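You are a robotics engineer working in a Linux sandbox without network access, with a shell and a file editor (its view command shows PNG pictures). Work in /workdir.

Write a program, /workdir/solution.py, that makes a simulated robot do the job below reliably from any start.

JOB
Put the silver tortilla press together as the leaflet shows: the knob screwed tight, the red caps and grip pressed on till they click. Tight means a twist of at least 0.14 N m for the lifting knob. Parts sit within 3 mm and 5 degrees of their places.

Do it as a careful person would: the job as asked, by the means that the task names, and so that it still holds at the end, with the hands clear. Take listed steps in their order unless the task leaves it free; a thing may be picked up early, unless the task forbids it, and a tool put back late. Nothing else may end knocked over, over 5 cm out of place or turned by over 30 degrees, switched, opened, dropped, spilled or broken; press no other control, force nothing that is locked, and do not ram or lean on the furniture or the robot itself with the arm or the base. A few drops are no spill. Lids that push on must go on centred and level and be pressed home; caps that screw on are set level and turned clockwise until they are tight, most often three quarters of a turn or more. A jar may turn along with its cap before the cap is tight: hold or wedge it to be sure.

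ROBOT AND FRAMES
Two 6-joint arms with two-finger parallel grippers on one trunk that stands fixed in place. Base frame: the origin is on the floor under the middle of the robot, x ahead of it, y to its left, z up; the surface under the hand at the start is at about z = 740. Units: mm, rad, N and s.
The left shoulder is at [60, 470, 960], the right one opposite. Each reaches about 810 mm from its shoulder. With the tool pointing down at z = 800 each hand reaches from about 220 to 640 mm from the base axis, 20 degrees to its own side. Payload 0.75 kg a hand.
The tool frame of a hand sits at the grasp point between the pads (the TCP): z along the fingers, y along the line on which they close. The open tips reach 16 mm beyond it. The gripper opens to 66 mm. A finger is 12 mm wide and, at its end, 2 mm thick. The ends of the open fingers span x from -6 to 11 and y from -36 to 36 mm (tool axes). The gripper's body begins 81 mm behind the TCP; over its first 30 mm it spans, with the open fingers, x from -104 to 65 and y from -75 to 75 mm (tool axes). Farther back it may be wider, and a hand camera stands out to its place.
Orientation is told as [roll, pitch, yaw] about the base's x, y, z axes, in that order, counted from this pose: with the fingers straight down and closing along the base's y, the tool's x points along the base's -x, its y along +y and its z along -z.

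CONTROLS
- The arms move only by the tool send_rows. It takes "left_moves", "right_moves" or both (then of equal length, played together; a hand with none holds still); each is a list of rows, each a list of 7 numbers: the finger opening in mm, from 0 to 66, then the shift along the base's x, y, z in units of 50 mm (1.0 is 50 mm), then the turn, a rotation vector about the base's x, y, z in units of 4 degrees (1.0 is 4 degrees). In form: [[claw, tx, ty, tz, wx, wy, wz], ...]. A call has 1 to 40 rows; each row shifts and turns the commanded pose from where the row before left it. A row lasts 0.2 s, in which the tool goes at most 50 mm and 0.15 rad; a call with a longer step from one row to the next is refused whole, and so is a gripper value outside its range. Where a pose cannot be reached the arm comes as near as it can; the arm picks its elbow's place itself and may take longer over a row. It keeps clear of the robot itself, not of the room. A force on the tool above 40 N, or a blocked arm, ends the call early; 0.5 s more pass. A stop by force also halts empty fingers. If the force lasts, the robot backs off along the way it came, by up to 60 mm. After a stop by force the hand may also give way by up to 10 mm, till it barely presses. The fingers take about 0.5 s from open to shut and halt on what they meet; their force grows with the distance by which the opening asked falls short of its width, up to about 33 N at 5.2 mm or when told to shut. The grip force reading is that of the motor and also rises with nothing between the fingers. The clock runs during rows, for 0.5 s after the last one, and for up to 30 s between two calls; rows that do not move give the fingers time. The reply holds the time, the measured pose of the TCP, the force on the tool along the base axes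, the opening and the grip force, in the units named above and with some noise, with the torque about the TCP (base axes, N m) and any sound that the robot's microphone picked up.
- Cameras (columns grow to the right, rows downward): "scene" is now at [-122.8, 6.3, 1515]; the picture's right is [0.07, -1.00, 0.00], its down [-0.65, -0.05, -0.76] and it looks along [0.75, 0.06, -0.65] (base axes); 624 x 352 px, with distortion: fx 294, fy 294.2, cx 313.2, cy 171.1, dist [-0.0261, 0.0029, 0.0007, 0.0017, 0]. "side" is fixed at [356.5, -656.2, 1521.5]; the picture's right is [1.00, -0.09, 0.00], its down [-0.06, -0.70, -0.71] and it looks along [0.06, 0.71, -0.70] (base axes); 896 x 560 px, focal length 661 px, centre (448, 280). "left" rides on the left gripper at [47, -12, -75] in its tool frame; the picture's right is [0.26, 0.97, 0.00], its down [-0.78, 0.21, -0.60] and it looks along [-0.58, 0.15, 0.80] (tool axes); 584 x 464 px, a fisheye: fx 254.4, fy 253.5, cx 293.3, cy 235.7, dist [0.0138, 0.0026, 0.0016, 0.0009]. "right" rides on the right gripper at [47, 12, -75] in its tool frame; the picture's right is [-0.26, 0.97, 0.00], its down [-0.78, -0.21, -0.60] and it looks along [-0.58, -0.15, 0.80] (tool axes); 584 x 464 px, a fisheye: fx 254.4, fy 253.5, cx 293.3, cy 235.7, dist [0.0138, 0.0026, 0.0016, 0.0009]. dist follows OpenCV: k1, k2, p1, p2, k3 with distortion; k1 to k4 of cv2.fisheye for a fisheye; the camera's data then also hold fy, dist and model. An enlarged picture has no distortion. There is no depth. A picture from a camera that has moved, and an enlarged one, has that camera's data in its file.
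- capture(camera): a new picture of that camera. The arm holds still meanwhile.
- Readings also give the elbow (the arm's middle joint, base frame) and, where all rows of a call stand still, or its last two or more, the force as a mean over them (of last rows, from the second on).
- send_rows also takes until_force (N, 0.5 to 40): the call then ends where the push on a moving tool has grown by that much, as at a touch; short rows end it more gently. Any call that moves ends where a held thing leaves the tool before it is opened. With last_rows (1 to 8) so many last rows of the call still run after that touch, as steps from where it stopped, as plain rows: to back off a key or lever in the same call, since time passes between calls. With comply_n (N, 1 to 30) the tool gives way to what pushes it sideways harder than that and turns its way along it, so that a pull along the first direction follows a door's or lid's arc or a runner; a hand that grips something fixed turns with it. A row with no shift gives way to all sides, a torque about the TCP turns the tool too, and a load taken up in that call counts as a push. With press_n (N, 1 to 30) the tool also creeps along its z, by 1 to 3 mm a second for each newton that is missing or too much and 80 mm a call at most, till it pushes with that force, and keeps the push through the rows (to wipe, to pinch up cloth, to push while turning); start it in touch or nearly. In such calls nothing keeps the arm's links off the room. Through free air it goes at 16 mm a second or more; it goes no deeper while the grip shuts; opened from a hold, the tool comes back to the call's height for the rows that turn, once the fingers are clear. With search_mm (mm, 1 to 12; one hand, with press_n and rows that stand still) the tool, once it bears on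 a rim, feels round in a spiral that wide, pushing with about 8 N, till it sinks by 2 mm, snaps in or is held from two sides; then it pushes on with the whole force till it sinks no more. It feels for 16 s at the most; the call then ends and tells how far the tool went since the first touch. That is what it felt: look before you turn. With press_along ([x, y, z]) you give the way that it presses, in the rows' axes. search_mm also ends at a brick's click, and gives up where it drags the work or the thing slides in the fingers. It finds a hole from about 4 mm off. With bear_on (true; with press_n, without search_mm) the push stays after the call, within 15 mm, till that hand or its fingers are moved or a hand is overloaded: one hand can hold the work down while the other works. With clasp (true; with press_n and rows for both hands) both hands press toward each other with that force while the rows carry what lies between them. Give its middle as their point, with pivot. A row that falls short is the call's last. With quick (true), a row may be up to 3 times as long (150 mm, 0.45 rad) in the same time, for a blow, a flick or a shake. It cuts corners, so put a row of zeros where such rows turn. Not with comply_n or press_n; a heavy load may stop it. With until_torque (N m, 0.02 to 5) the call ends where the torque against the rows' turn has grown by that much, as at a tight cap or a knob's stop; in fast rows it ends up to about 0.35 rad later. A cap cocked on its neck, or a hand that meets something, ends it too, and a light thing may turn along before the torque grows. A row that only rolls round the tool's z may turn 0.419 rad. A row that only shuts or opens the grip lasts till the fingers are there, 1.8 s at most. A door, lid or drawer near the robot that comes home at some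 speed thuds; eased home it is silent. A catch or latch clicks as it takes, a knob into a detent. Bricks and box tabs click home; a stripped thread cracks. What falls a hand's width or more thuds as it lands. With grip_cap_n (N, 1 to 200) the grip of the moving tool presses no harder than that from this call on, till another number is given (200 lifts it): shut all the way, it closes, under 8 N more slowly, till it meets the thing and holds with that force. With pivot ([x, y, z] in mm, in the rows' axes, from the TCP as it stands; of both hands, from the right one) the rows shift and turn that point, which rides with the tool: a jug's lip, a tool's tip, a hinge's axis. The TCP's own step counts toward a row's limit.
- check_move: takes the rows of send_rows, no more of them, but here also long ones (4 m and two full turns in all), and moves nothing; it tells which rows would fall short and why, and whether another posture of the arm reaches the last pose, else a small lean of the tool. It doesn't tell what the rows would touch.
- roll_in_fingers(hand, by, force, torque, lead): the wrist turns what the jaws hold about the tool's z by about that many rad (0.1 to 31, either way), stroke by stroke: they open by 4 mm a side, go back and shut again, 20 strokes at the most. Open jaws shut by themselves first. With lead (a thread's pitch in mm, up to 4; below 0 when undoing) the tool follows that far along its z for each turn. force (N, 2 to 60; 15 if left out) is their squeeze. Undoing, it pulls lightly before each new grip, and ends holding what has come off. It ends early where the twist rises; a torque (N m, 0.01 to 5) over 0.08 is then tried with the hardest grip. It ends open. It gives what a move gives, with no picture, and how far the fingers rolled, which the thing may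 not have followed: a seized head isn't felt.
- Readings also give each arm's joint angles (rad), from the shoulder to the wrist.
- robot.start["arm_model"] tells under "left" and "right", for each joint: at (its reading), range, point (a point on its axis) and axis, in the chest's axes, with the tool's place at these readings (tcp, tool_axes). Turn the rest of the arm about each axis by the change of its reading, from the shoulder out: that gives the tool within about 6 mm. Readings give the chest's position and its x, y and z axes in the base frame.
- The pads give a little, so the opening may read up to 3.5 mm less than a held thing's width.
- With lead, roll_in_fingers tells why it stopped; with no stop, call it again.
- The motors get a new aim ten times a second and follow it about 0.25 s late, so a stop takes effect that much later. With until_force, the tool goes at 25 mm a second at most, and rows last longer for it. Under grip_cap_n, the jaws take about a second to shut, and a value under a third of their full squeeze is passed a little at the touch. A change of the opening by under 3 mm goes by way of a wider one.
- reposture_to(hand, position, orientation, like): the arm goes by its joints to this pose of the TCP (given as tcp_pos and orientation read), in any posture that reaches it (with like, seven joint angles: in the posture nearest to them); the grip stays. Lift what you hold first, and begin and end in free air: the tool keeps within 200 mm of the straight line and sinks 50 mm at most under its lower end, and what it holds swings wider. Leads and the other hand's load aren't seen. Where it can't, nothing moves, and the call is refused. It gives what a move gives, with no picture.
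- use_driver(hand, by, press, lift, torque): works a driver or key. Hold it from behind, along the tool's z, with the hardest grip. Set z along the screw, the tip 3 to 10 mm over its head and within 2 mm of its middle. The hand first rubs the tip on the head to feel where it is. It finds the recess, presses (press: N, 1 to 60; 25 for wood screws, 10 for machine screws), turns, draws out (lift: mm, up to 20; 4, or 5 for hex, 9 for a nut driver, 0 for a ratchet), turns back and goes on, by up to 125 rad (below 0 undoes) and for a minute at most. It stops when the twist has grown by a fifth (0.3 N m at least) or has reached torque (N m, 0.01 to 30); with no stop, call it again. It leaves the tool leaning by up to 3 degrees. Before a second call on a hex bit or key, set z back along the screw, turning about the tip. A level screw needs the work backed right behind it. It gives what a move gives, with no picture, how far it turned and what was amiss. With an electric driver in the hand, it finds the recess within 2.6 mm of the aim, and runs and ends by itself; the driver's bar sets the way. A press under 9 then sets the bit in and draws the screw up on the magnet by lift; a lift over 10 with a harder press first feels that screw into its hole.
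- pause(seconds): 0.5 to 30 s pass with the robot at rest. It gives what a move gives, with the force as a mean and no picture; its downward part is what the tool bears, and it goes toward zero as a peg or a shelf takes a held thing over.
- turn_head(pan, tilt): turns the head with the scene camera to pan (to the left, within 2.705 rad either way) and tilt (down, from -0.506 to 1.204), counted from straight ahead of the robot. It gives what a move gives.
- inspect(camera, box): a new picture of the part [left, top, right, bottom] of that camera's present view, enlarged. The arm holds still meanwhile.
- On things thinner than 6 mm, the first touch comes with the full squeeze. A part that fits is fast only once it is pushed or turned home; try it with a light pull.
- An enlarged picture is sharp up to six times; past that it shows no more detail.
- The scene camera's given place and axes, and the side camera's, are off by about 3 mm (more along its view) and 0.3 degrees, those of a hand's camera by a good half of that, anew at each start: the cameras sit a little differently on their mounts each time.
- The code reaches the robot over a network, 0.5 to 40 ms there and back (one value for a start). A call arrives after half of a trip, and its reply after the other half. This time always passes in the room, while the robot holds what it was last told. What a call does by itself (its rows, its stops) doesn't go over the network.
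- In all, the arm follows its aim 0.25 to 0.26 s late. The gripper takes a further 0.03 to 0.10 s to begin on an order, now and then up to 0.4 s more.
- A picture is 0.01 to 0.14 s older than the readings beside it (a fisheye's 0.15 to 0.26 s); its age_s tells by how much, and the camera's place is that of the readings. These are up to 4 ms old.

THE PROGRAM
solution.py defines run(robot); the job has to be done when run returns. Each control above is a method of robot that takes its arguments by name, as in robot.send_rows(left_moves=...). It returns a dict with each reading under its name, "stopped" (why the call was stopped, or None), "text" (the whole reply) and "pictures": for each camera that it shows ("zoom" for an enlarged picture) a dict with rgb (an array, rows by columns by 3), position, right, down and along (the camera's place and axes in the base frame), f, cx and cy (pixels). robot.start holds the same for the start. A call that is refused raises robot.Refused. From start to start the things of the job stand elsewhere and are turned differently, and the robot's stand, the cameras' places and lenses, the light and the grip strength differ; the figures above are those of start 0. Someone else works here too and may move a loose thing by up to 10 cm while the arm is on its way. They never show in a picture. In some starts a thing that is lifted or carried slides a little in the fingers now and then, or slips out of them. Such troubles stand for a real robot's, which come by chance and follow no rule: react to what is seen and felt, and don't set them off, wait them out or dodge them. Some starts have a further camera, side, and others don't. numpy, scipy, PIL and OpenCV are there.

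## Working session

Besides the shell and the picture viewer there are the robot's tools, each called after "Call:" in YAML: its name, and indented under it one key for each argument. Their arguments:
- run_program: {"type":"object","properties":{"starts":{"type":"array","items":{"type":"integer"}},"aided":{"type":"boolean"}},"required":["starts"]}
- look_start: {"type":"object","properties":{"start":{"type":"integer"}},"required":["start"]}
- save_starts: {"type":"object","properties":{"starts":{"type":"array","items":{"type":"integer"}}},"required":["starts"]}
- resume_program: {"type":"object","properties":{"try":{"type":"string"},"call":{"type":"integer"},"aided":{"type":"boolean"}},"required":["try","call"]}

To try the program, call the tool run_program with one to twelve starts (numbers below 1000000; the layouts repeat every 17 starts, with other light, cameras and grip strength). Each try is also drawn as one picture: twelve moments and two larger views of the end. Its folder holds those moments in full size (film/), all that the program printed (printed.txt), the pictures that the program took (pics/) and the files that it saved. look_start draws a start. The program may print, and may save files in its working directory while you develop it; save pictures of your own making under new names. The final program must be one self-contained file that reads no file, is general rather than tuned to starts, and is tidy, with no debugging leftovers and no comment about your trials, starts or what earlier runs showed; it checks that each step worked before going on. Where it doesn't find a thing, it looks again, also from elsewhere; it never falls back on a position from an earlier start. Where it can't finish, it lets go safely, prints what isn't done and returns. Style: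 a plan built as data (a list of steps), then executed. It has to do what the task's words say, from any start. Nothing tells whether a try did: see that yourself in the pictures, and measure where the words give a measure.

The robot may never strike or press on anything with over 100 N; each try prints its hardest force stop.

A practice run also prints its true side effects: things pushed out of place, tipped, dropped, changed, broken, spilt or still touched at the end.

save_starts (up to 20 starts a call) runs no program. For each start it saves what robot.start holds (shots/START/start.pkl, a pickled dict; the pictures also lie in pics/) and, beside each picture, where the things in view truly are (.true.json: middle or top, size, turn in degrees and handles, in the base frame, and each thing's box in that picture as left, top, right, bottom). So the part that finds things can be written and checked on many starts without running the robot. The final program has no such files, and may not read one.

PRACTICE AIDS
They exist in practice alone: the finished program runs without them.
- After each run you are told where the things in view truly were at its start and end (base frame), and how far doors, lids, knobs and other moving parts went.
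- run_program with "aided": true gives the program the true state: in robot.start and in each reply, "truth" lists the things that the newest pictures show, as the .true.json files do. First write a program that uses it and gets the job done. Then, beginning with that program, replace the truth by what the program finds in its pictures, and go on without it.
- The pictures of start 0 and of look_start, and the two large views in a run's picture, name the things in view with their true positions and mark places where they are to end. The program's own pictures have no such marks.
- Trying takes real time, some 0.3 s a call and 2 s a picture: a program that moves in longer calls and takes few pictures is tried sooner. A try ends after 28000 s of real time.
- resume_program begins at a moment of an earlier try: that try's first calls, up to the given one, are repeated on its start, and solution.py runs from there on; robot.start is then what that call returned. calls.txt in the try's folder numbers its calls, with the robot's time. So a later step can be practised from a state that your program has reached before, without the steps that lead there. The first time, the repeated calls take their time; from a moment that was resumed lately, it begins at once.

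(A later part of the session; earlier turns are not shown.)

```bash
cd /workdir; cat src/k_job.py; cat dev/fake.py dev/subs.py dev/hooks.py
```

```text
def take(hand, part, hold):
    """Goes to a part, looking twice on the way, and pinches it."""
    hand.claw = hold.opening
    hand.go(back(part.world @ hold.T, 50))
    check_stance(hand, part, look([hand], [part], LOST)[0])
    hand.way_out = -45 * hand.now[:3, 2]
    hand.slide(back(part.world @ hold.T, 22), within=1.5)
    look([hand], [part])
    hand.slide(part.world @ hold.T, step=10.0, within=1.0)
    hand.pinch(hold.grasp)


def own(hand, part, hold):
    """From now on the pinched part goes with the hand."""
    part.attach(hand.tool, inv(hold.grasp.T))
    hand.held, part.seat = part, None


def draw(hand, poses, force):
    """Slides the held part through poses of its own, leading with the force that this takes."""
    tools = [T @ inv(hand.held.T) for T in poses]
    hand.exert = hand.exert * Z + force * unit((tools[-1] - hand.now)[:3, 3] * (1, 1, 0))
    hand.slide(*tools, step=12.0, touching=True)


def release(hand, T):
    """Leaves the held part loose, where it rests at about T."""
    part = hand.held
    part.attach(None, T)
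    hand.let_go()
    look([hand], [part], LOST)


def pick(hand, part, hold):
    lift = lift_of(part)
    hand.other.go_home()
    take(hand, part, hold)
    own(hand, part, hold)
    if hold.drag is not None:
        draw(hand, [hold.drag @ hold.turn], 0.4 * part.kind.weight)
    hand.exert, hand.way_out = part.kind.weight * Z, None
    hand.slide(shifted(hand.now, lift), step=10.0, within=4.0)
    look([hand], [part])


def put(hand, T):
    """Sets the held part down at T."""
    def tool(height):
        return shifted(T, height * Z) @ inv(hand.held.T)

    hand.go(tool(45))
    look([hand], [hand.held])
    hand.slide(tool(10), step=12.0, within=2.0)
    hand.slide(tool(-8), step=4.0, touching=True)
    release(hand, T)


class Job:
    """The hands, the parts, and the moving of parts about the bench."""

    def __init__(self, robot):
        self.robot, self.room = robot, Room()
        self.hands = [Hand(robot, side, robot.start, self.room) for side in ('left', 'right')]
        self.hands[0].other, self.hands[1].other = self.hands[::-1]
        self.head = Head(robot, self.room)
        self.room.parts = [Part(kind) for kind in (BASE, UPPER, LOWER, LEVER, PIN, PIN, GRIP, KNOB, CAP, CAP)]
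        self.base, self.upper = self.room.parts[:2]
        self.base.seat, self.station = BASE_SEAT, None

    def seated(self, seat):
        return next((part for part in self.room.parts if part.seat is seat), None)

    def loose(self):
        return [part for part in self.room.parts if part.seat is None and part.parent is None]

    def obstacles(self, *without):
        return self.room.obstacles(*without, *(hand.tool for hand in self.hands))

    def fixtures(self):
        """The obstacles that cannot be moved aside."""
        return self.obstacles(self.base, *(p for p in self.loose() if not self.room.in_holder(p.kind, p.T)))

    def zone(self):
        """The patch of the bench that is kept free for building."""
        return [shadow(apply(self.base.T if self.station is None else self.station, WORKSPACE))]

    def go_home(self):
        for hand in sorted(self.hands, key=lambda h: -h.now[2, 3]):
            hand.go_home()

    def survey(self):
        """Finds the base and all loose parts; what the head misses from three bearings, the hands look for."""
        self.go_home()
        missing, seen = [self.base] + self.loose(), False
        for pan in (0.15, -0.2, 0.5):
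            if missing and self.head.overlook(pan):
                seen = True
                for part in missing:
                    self.head.locate(part)
                missing = [part for part in missing if not part.found]
        if not seen:
            raise Trouble('the parts board is not in sight')
        for hand, x, y in [(h, x, -h.chain.sign * y) for h in self.hands for y in (80, 330) for x in (330, 520)]:
            if missing:
                missing = self.search(hand, vec(x, y, TABLE), missing)
        self.go_home()
        if missing:
            raise Trouble(f'the {missing[0].name} is nowhere to be seen')

    def search(self, hand, spot, parts):
        """Looks for parts with a hand's camera from high above a spot; gives those that it does not see."""
        out = unit((spot - hand.chain.shoulder) * (1, 1, 0))
        R = tool_frame(lean(25, out), np.cross(out, Z))
        hand.other.go_home()
        hand.go(pose(R, spot - 220 * R[:, 2]))
        hand.read(self.robot.pause(seconds=0.5))
        view = true_view(hand.shot())
        for part in parts:
            for T in candidates([view], self.room, part)[:4]:
                best = examine(view, self.room, part, T, hand.shapes())
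                if best.score > 0.8 * part.kind.score and not part.found:
                    part.T, part.found = best.T, True
        return [part for part in parts if not part.found]

    def goals(self, seat):
        """The holds that can put a part into its seat."""
        base = self.base.T if self.station is None else self.station
        for spare in (1.0, 0.4):
            found = seat_holds(self.hands, seat, base, self.fixtures(), spare)
            if found:
                return found
        raise Trouble(f'no hand can put the {seat.kind.name} in its place')

    def small(self, but):
        return [p for p in self.loose() if p.kind.round and p not in but and not self.room.in_holder(p.kind, p.T)]

    def picks(self, part, zone, busy=()):
        """The holds that lift a part, once the small parts in its way are moved aside and it is slid within reach."""
        for _ in range(5):
            found = picks_of(self.hands, part, self.obstacles())
            if found:
                return found
            small = self.small([part, *busy])
            bare = self.obstacles(*small)
            hold = cheapest((picks_of(self.hands, part, bare) or slides_of(self.hands, part, self.obstacles())
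                             or slides_of(self.hands, part, bare)).values())
            if hold is None:
                break
            low = hold.spheres[hold.spheres[:, 2] - hold.spheres[:, 3] < 780, :3]
            lane = [shadow(low, part.points(), part.points(hold.drag))]
            blockers = [p for p in small if apart(lane, p.points()) < 12]
            if blockers:
                self.park(blockers[0], zone + lane, [part, *busy])
            elif hold.grasp in part.kind.hauls:
                hold.hand.other.go_home()
                take(hold.hand, part, hold)
                own(hold.hand, part, hold)
                draw(hold.hand, [hold.drag], 0.4 * part.kind.weight)
                release(hold.hand, pose(part.world[:3, :3], (*part.world[:2, 3], hold.drag[2, 3])))
        raise Trouble(f'no hand can pick up the {part.name}')

    def hop(self, part, picks, goals, zone):
        plan = next_hop(self.room, part, picks, goals, zone)
        if plan is None:
            return False
        hold, T, there = plan
        pick(hold.hand, part, hold)
        put(hold.hand, T @ there.turn)
        return True

    def next_seat(self, kind):
        return next(seat for seat in SEATS if seat.kind is kind and self.seated(seat) is None)

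    def park(self, part, zone, busy=()):
        """Moves a part out of a zone, if possible to where it can be picked up for its seat without more ado."""
        goals = self.goals(self.next_seat(part.kind)) if self.station is not None or self.seated(LOWER_SEAT) else {}
        for _ in range(5):
            if outside(zone, part.kind, part.T) and part is not self.upper:
                return
            picks = self.picks(part, zone, busy)
            if outside(zone, part.kind, part.T) and any(key in goals and picks[key].drag is None for key in picks):
                return
            if not self.hop(part, picks, goals, zone) and (part is self.upper or not self.hop(part, picks, {}, zone)):
                break
        raise Trouble(f'there is no place to set the {part.name} aside')

    def clear(self, zone):
        """Moves all parts out of a zone, but for those that stand in their holders."""
        for part in sorted(self.loose(), key=lambda p: (p.kind.weight, p.middle[0])):
            if not self.room.in_holder(part.kind, part.T) and not outside(zone, part.kind, part.T):
                self.park(part, zone)

    def fetch(self, seat):
        """Picks up a part for a seat, by way of other hands and grasps if need be; gives the hold for the seat."""
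        self.clear(self.zone())
        goals = self.goals(seat)
        shoulder = cheapest(goals.values()).hand.chain.shoulder
        part = min((p for p in self.loose() if p.kind is seat.kind),
                   key=lambda p: norm(p.middle - shoulder) + 300 * (p.kind is CAP) * (1 - p.T[2, 2]))
        for _ in range(5):
            picks = self.picks(part, self.zone())
            key = min((k for k in picks if k in goals), key=lambda k: picks[k].cost + goals[k].cost, default=None)
            if key is not None:
                pick(key[0], part, picks[key])
                return goals[key]
            if not self.hop(part, picks, goals, self.zone()):
                break
        raise Trouble(f'the {part.name} cannot be grasped the way that its place needs')

    def put_away(self, hand):
        """Sets a held part down on a free spot, or else where it is."""
        part, key = hand.held, (hand, hand.grasp)
        obstacles = self.obstacles()
        for zone in (self.zone(), []):
            for T in rests(self.room, part, [hand], zone, 6):
                hold = best_hold(*key, part.kind, T, 45 * Z, obstacles, reach=LAY_REACH)
                if hold is not None:
                    return put(hand, T @ hold.turn)
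        raise Trouble(f'there is no place to put the {part.name} down')

    def free_hand(self, hand):
        """Gets a hand out of whatever it was doing."""
        part = hand.held
        if part is not None and (part is self.base or not hand.feels() or part.seat is not None):
            part.attach(None if part.seat in (None, BASE_SEAT) else self.seated(part.seat.on))
            part.seen_close, hand.held = False, None
        if hand.held is None and hand.grasp is not None:
            hand.let_go()
        elif hand.way_out is not None:
            way_out, hand.way_out = hand.way_out, None
            hand.slide(shifted(hand.now, way_out), step=6.0, touching=True)

    def recover(self):
        """After trouble, leaves the hands empty and clear."""
        for hand in sorted(self.hands, key=lambda h: h.held is not None):
            hand.exert = hand.exert * Z
            with suppress(Trouble):
                self.free_hand(hand)
        for hand in sorted(self.hands, key=lambda h: h.held is not None):
            for _ in range(3):
                with suppress(Trouble):
                    if hand.held is not None:
                        self.free_hand(hand)
                    if hand.held is not None:
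                        self.put_away(hand)
                    hand.go_home()
"""Kinematic dry run: python3 dev/fake.py N..."""
import sys,pickle,time,os,traceback
os.environ['OMP_NUM_THREADS']='1'
for m in 'geom cam solid fit kin arm parts kinds room hand find look plan haul job steps'.split():
    exec(compile(open(f'/workdir/src/k_{m}.py').read(),f'/workdir/src/k_{m}.py','exec'))
np.set_printoptions(precision=0,suppress=True,linewidth=200)
def where(T):
    tilt=np.degrees(np.arccos(np.clip(T[2,2],-1,1))); a=T[:3,2] if 45<tilt<135 else T[:3,0]
    return f'({T[0,3]:.0f},{T[1,3]:.0f},{np.degrees(np.arctan2(a[1],a[0])):.0f}'+(f' t{tilt:.0f})' if tilt>15 else ')')
class Robot:
    class Refused(Exception): pass
    def __init__(s,n):
        s.lay=pickle.load(open(f'/workdir/dev/lay/{n}.pkl','rb')); st=pickle.load(open(f'/workdir/shots/{n}/start.pkl','rb'))
        s.q={k:np.delete(st[k+'_joint angles'],2) for k in('left','right')}; s.ch={k:Chain(k) for k in s.q}; s.w={k:66. for k in s.q}
        s.T={k:s.ch[k].forward(s.q[k]) for k in s.q}; s.clock=0; s.turned=0; s.looks=0
        s.start=dict(s.reply(),pictures=st['pictures'])
        for k in s.q: s.start[k+'_tcp_pos'],s.start[k+'_orientation']=st[k+'_tcp_pos'],st[k+'_orientation']
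    def reply(s,stopped=None,heard=None,tw=0):
        r=dict(stopped=stopped,text='',heard=heard)
        for k in s.q:
            T=s.T[k]; r.update({k+'_tcp_pos':T[:3,3].copy(),k+'_orientation':Rotation.from_matrix(T[:3,:3]@DOWN).as_euler('xyz'),k+'_joint angles':np.insert(s.q[k],2,0),k+'_wrist_torque':-tw*T[:3,2],k+'_gripper_width':s.w[k]})
        return r
    def pause(s,seconds): s.clock+=seconds; return s.reply()
    def send_rows(s,left_moves=None,right_moves=None,until_torque=None,**o):
        heard=None
        for k,rows,h in zip(('left','right'),(left_moves,right_moves),JOB.hands):
            if rows is None: continue
            assert len(rows)<=40
            s.clock+=.2*len(rows)+.5
            s.q[k]=h.aim.copy(); s.T[k]=s.ch[k].forward(s.q[k]); s.w[k]=rows[-1][0] or h.grasp.width
            if norm(h.exert)>14: heard='snap'
        if until_torque: s.turned+=1
        return s.reply('torque' if until_torque and s.turned>7 else None,heard,0.3*(s.turned>7))
BAND*=0
def look(hands,parts,span=NEAR): hands[0].robot.looks+=len(hands); hands[0].robot.clock+=.5; return [None]
def check_stance(*a): pass
def survey(job):
    job.go_home()
    if not job.base.found:
        job.room.lay_out(job.robot.lay[0])
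        for p,(n,T) in zip(job.room.parts,job.robot.lay[1]): p.T,p.found=T,True
Job.survey=survey
_init=Job.__init__
def init(s,r):
    global JOB; JOB=s; _init(s,r)
Job.__init__=init
OUT=[]
def say(t): OUT.append(t)
_pick,_put,_own,_leave,_ct,_rec,_draw,_rel=pick,put,own,Fitting.leave,carry_through,Job.recover,draw,release
def own(h,p,hold): say(f'\n   {h.side[0].upper()} {p.name[:5]}{where(p.world)} s{hold.grasp.slant} c{hold.cost:.1f}'); _own(h,p,hold)
def draw(h,poses,f): _draw(h,poses,f); say(f' drag{where(h.held.world)}'+'^'*bool(h.exert[2]>5))
def put(h,T): say(f' ->{where(T)}'); _put(h,T)
def leave(s): say(f' =>c{s.hold.cost:.1f}'+(f' rho{s.hand.chain.leverage(s.hand.now):.0f}' if s.part.kind is UPPER else '')+' w'*(len(s.eyes)>1)); _leave(s)
Fitting.leave=leave
_push=Fitting.push
Fitting.push=lambda s,p,roll=0.: _push(s,(p[0],p[1],max(p[2],0)),roll)
_ins=Fitting.insert
Fitting.insert=lambda s,d: (_ins(s,d),s.push((0,0,0)))
def rec(s):
    if sys.exc_info()[1]:
        say('\n !!! '+str(sys.exc_info()[1])+' @ '+' '.join(f'{f.name}:{f.lineno}' for f in traceback.extract_tb(sys.exc_info()[2])[1:]))
        raise SystemExit
    _rec(s)
Job.recover=rec
if __name__=='__main__':
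  for n in map(int,sys.argv[1:]):
    r=Robot(n); t0=time.time(); del OUT[:]
    try: run(r)
    except SystemExit: pass
    except Exception: say(traceback.format_exc())
    print(f'== {n}: cpu {time.time()-t0:.0f} sim {r.clock:.0f} looks {r.looks}',''.join(OUT),flush=True)
def sub(f,a,b):
    f=f if '/' in f else f'/workdir/src/k_{f}.py'
    s=open(f).read(); assert s.count(a)==1,(f,s.count(a),a); open(f,'w').write(s.replace(a,b))
def cut(f,a,b,new):
    """replaces from a up to (not including) b; b None = end of file"""
    f=f if '/' in f else f'/workdir/src/k_{f}.py'
    s=open(f).read(); i=s.index(a); j=len(s) if b is None else s.index(b,i+1); open(f,'w').write(s[:i]+new+s[j:])
import pickle, time
LOG=[]
np.set_printoptions(precision=1, suppress=True, linewidth=200)
def log(*a):
    LOG.append(tuple({k:v for k,v in x.items() if k not in('pictures','truth','arm_model')} if isinstance(x,dict) else x for x in a))
def six(T): return np.r_[T[:3,3],np.degrees(rotvec(T[:3,:3]))]
```

```bash
cd /workdir; cat src/k_steps.py
```

```text
PECKS = [(0, 0), (0, 0), (1.7, 0), (-1.7, 0), (0, 1.7), (0, -1.7), (2.2, 2.2), (-2.2, -2.2), (2.2, -2.2), (-2.2, 2.2)]
SOFT_GRIP, FIRM_GRIP, FULL_GRIP, TIGHT = 15, 23, 200, 0.24


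def misfit(part):
    """How far a seated part's middle is from its place (mm) and how far it is turned (degrees)."""
    off = inv(part.seat.T) @ part.T
    turned = np.arccos(min(off[2, 2], 1.0)) if part.kind.round else norm(rotvec(off[:3, :3]))
    return norm(apply(off, part.solid.centre) - part.solid.centre), np.degrees(turned)


class Fitting:
    """A held part on its way into its seat. Places are those of its tip, in the seat's axes."""

    def __init__(self, job, seat, hold):
        self.job, self.seat, self.hold, self.hand = job, seat, hold, hold.hand
        self.part, self.on, self.eyes = hold.hand.held, job.seated(seat.on), [hold.hand]

    @property
    def frame(self):
        return self.on.world @ self.seat.T @ pose(None, self.seat.tip)

    def tool(self, place, roll=0.0):
        tip = pose(None, self.seat.tip)
        return self.frame @ pose(rot(Y * np.radians(-roll)), place) @ inv(tip) @ self.hold.turn @ inv(self.part.T)

    def error(self, point=None):
        """Where the tip, or another point of the part, is from where it belongs."""
        point = self.seat.tip if point is None else point
        return apply(inv(self.on.world @ self.seat.T) @ self.part.world @ inv(self.hold.turn), point) - point

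    def look(self, span=NEAR):
        look(self.eyes, [self.part, self.job.base], span)

    def steer(self, place, roll=0.0, within=0.8):
        self.hand.slide(self.tool(place, roll), step=6.0, within=within, point=apply(self.part.T, self.seat.tip))
        self.note()

    def push(self, place, roll=0.0):
        self.hand.slide(self.tool(place, roll), step=2.5, touching=True)
        self.note()

    def note(self):
        self.hand.way_out = (self.seat.mouth + 15 - self.error()[2]) * self.frame[:3, 2]

    def come_in(self):
        """Brings the part before its seat, and the other hand to back the work or to watch it."""
        seat, other, helper, base = self.seat, self.hand.other, self.hold.helper, self.job.base
        self.hand.go(self.tool(seat.hover * Z))
        if helper is not None:
            take(other, self.on, helper)
        else:
            sweep = [as_spheres(self.part.points(self.tool(d * Z) @ self.part.T), 1.0) for d in (0, seat.hover)]
            side = unit((other.chain.shoulder - base.middle) * (0, 0.6, 0))
            T = lookout(other, apply(base.world, seat.spot), base.world[:3, :3] @ seat.view + 0.6 * side,
                        np.vstack([self.hold.spheres] + sweep * (seat is not LOWER_SEAT)))
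            if T is None or seat is KNOB_SEAT:
                return self.look(LOST)
            other.go(T, 10.0)
        self.eyes.append(other)
        self.look(LOST)

    def enter_fork(self):
        """A knuckle fits its fork too closely to drop in: it goes in rolled, feels for one ear and is set straight."""
        roll = 7.0 if self.part.kind is LEVER else 5.0
        first = min((1, -1), key=lambda k: self.hand.chain.stretch(self.tool(30 * Z, k * roll)))
        for k, aside in ((first, 0), (first, 2), (-first, 0)):
            self.steer(((4 + aside) * k, 0, 35), k * roll, 1.5)
            self.look()
            self.steer(((4 + aside) * k, 0, 29), k * roll)
            for x, z, share in ((4 + aside, 20.5, 1), (-6, 16.5, 1), (-4, 12, 0.7)):
                self.push((x * k, 0, z), k * roll * share)
            self.look()
            if self.error()[2] < 19.5:
                return self.push(6 * Z)
            self.push(35 * Z)
        raise Trouble(f'the {self.part.name} does not go between the ears')

    def set_down(self, height):
        """Floats the part just over its seat, corrects, and lowers it."""
        for _ in range(3):
            self.look()
            self.hand.slide(self.tool(height * Z), step=5.0, within=0.7, point=PINCH)
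            self.push(-4 * Z)
            self.look()
            if max(norm(self.error(p)) for p in (self.seat.tip, self.part.solid.centre)) < 1.8:
                break
            self.push(height * Z)
        self.push(-4 * Z)

    def insert(self, depth):
        """Slides the part in along its axis to within that depth of home; where it sticks, it is tried a little aside."""
        self.steer((self.seat.mouth + 6) * Z, within=1.2)
        self.look()
        for aside in PECKS:
            self.steer((*aside, min(self.error()[2] + 4, self.seat.mouth + 3)), within=0.7)
            before = np.inf
            while before - self.error()[2] > 3 and self.error()[2] > depth - 2:
                before = self.error()[2]
                self.push((*aside, max(before - 10, depth - 7)))
            self.look()
            if self.error()[2] < depth:
                return
        raise Trouble(f'the {self.part.name} does not slide home')

    def squeeze(self, force):
        """The two hands push the part and the work together, or pull them apart."""
        hands, axis = (self.hand, self.hand.other), self.frame[:3, 2]
        hands[0].exert, hands[1].exert = -force * axis, force * axis
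        rows = [hand.rows([hand.aim] * 2) for hand in hands]
        rows = [r + r[-1:] * (max(map(len, rows)) - len(r)) for r in rows]
        reply = self.job.robot.send_rows(**{hand.side + '_moves': r for hand, r in zip(hands, rows)})
        for hand in hands:
            hand.read(reply)
            if reply['stopped']:
                hand.rest()
        return not reply['stopped']

    def click(self):
        """Presses harder and harder till the part clicks; without a click, a light pull has to show that it is fast."""
        for force in range(3, 31, 3):
            if self.hand.clicked or not self.squeeze(force):
                break
        if not self.hand.clicked:
            self.squeeze(-7)
        self.squeeze(0)
        self.look()
        if self.error()[2] > (3.5 if self.hand.clicked else 2.0):
            raise Trouble(f'the {self.part.name} does not click')

    def leave(self):
        """Lets the part go in its seat and looks at it."""
        self.part.attach(self.on, inv(self.on.world) @ self.part.world @ inv(self.hold.turn))
        self.part.seat = self.seat
        for hand in self.eyes:
            if hand.grasp is not None:
                hand.let_go()
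        look(self.eyes, [self.job.base], FAR)


def bring(job, seat):
    fitting = Fitting(job, seat, job.fetch(seat))
    fitting.hand.clicked = False
    fitting.come_in()
    return fitting


def bring_near(job, seat):
    """Clears the front of the bench and draws the base there, where both hands reach all round it."""
    base, hands = job.base, job.hands
    for _ in range(5):
        bare = job.obstacles(*job.small([]))
        lifters = {hand for hand, _ in picks_of(hands, job.upper, bare) or slides_of(hands, job.upper, bare)}
        job.station = None
        if station_cost(hands, base.T, job.fixtures(), lifters, 0.8) < 24:
            job.station = base.T
            job.clear(job.zone())
            job.park(job.upper, job.zone())
            job.station = None
            return
        places = stations(hands, base, job.fixtures(), lifters)
        for within in (0.05, 0.3, np.pi):
            plans = [(cost + haul.cost, haul, T) for cost, T in places if (haul := plan_haul(hands, base, T, job.fixtures(), within))]
            if plans:
                break
        else:
            break
        _, haul, job.station = min(plans, key=lambda plan: plan[0])
        drift, hand = job.room.drift, haul.hold.hand
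        zone = job.zone() + [shadow(base.points(a), base.points(b)) for a, b in zip(haul.poses[::3], haul.poses[3::3])]
        zone += [shadow(haul.hold.spheres[haul.hold.spheres[:, 2] < 850])]
        for part in job.small([]):
            job.park(part, zone)
        job.park(job.upper, zone)
        job.clear(zone)
        hand.other.go_home()
        take(hand, base, haul.hold)
        own(hand, base, haul.hold)
        base.seat, hand.exert = seat, (5.5 if haul.raised else 2.0) * Z
        if haul.raised:
            hand.slide(haul.stance(job.room, base.world) @ haul.hold.T, step=4.0, within=3.0)
        for leg in haul.legs:
            draw(hand, [haul.stance(job.room, shifted(T, job.room.drift - drift)) for T in leg], 7.0)
        hand.exert = hand.exert * (1, 1, 0)
        hand.slide(job.room.standing(shifted(haul.poses[-1], job.room.drift - drift)) @ haul.hold.T, step=4.0, touching=True)
        base.attach(None, job.room.standing(base.world))
        hand.let_go()
        job.survey()
    raise Trouble('the base cannot be brought to where both hands reach it')


def lay(job, seat):
    """Lays a plate or the lever in its place."""
    if job.seated(seat) is None:
        fitting = bring(job, seat)
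        if seat is LOWER_SEAT:
            fitting.steer(12 * Z, within=1.5)
        else:
            fitting.enter_fork()
        fitting.set_down(7.0 if seat is LOWER_SEAT else 3.5)
        fitting.leave()
    centre(job, seat, 2.5)


def centre(job, seat, within=1.5):
    """Shifts a seated plate or lever within its play till it lies in the middle of its place."""
    part = job.seated(seat)
    for _ in range(3):
        shift, turned = misfit(part)
        if shift < within and turned < 3:
            return
        grasps = part.kind.hauls if part.kind is LEVER else part.kind.grasps
        hold = cheapest(all_holds(job.hands, grasps, part.kind, part.world, 8 * Z, job.obstacles(),
                                  play=15.0, roll=0.3, reach=LAY_REACH + 15, spare=0.4).values())
        if hold is None:
            break
        hand = hold.hand
        hand.other.go_home()
        take(hand, part, hold)
        own(hand, part, hold)
        part.seat, hand.exert = seat, part.kind.weight * Z
        fitting = Fitting(job, seat, hold)
        fitting.set_down(7.0 if seat is LOWER_SEAT else 2.0)
        fitting.leave()
    if misfit(part)[0] > 2.7 or misfit(part)[1] > 4:
        raise Trouble(f'the {part.name} does not lie true')


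def slip_in(job, seat):
    """Slides a pin through its hinge, or the knob onto its stud."""
    if job.seated(seat) is None:
        fitting = bring(job, seat)
        fitting.insert(2.5 if seat.kind is PIN else 8.0)
        fitting.leave()


def press_on(job, seat):
    """Presses a cap or the grip on till it clicks, while the other hand holds the pin or the lever against it."""
    if job.seated(seat) is None:
        fitting = bring(job, seat)
        fitting.insert(8.0 if seat.kind is CAP else 20.0)
        fitting.click()
        fitting.leave()


def twist_home(hand):
    """Turns on in small steps with a firm grip; tells whether the twist rose to the tight one."""
    hand.grip(0, grip_cap_n=FIRM_GRIP)
    twists = [0.0]
    for _ in range(30):
        angle = hand.chain.sign * hand.aim[5] + 0.02
        if angle > 3.0:
            break
        hand.roll(angle, 0.02)
        twists.append(hand.twist)
        if np.mean(twists[-2:]) > TIGHT:
            return True
    return False


def screw_tight(job, seat):
    """Turns the knob stroke by stroke, the wrist's axis on the knob's, till it is tight."""
    knob = job.seated(seat)
    hold = cheapest(job.goals(seat).values())
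    hand = hold.hand
    hand.other.go_home()
    hand.claw = 46.0
    hand.go(back(knob.world @ hold.T, 18))
    seen = []
    for angle in (0.54, -2.6):
        hand.roll(angle, 0.3)
        look([hand], [job.base], FAR)
        seen.append(hand.T @ inv(hand.now) @ knob.world)
    axis, hand.tool.T = unit(seen[0][:3, 2] + seen[1][:3, 2]), np.eye(4)
    point = np.mean([apply(T @ hold.T, PINCH[2] * Z) for T in seen], 0)
    hand.slide(pose(tool_frame(-axis, hand.T[:3, 1]), point + (PINCH[2] + 1) * axis), step=5.0, within=0.6, point=PINCH)
    try:
        for _ in range(16):
            hand.pinch(hold.grasp, grip_cap_n=SOFT_GRIP)
            hand.exert = -2 * axis
            if not hand.roll(2.5, 0.14, until_torque=0.12) and twist_home(hand):
                break
            hand.exert = 0 * axis
            hand.grip(44)
            hand.roll(-2.6, 0.3)
        else:
            raise Trouble('the knob does not get tight')
    finally:
        hand.relax()
        hand.grip(44, grip_cap_n=FULL_GRIP)
    hand.let_go()
    look([hand], [job.base], FAR)
    if misfit(knob)[0] > 3.0:
        raise Trouble('the knob has not gone down on its stud')


def check(job, seat):
    """Looks the finished press over."""
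    job.go_home()
    hand = min(job.hands, key=lambda h: norm(h.chain.shoulder - job.base.middle))
    T = lookout(hand, job.base.middle, Z, hand.other.body())
    if T is not None:
        hand.go(back(T, 30), 10.0)
        look([hand], [job.base], LOST)
    for seat in (UPPER_SEAT, LEVER_SEAT):
        centre(job, seat)


PLAN = [
    ('set the base where both hands reach it', bring_near, BASE_SEAT),
    ('lay the lower plate on the base', lay, LOWER_SEAT),
    ('lay the upper plate between the low ears', lay, UPPER_SEAT),
    ('push a pin through the hinge', slip_in, HINGE_PIN),
    ('press a cap on the hinge pin', press_on, HINGE_CAP),
    ('set the knob on its stud', slip_in, KNOB_SEAT),
    ('screw the knob tight', screw_tight, KNOB_SEAT),
    ('centre the upper plate', centre, UPPER_SEAT),
    ('lay the lever between the tall ears', lay, LEVER_SEAT),
    ('push a pin through the lever', slip_in, PIVOT_PIN),
    ('press a cap on the lever pin', press_on, PIVOT_CAP),
    ('press the grip on the lever', press_on, GRIP_SEAT),
    ('look the press over', check, BASE_SEAT),
]


def carry_through(job, step, seat, fresh):
    """Does a step, after trouble again from a new survey; gives the last trouble if it cannot be done."""
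    for attempt in range(5):
        try:
            if attempt or fresh:
                job.survey()
            return step(job, seat)
        except (Trouble, job.robot.Refused) as trouble:
            reason = str(trouble)
            job.recover()
    return reason


def run(robot):
    job = Job(robot)
    for i, (name, step, seat) in enumerate(PLAN):
        reason = carry_through(job, step, seat, fresh=i == 0)
        if reason is not None:
            print(f'Could not {name}: {reason}.')
            print('Not done: ' + '; '.join(name for name, _, _ in PLAN[i:]) + '.')
            return
    job.recover()
    print('The tortilla press is put together.')
```

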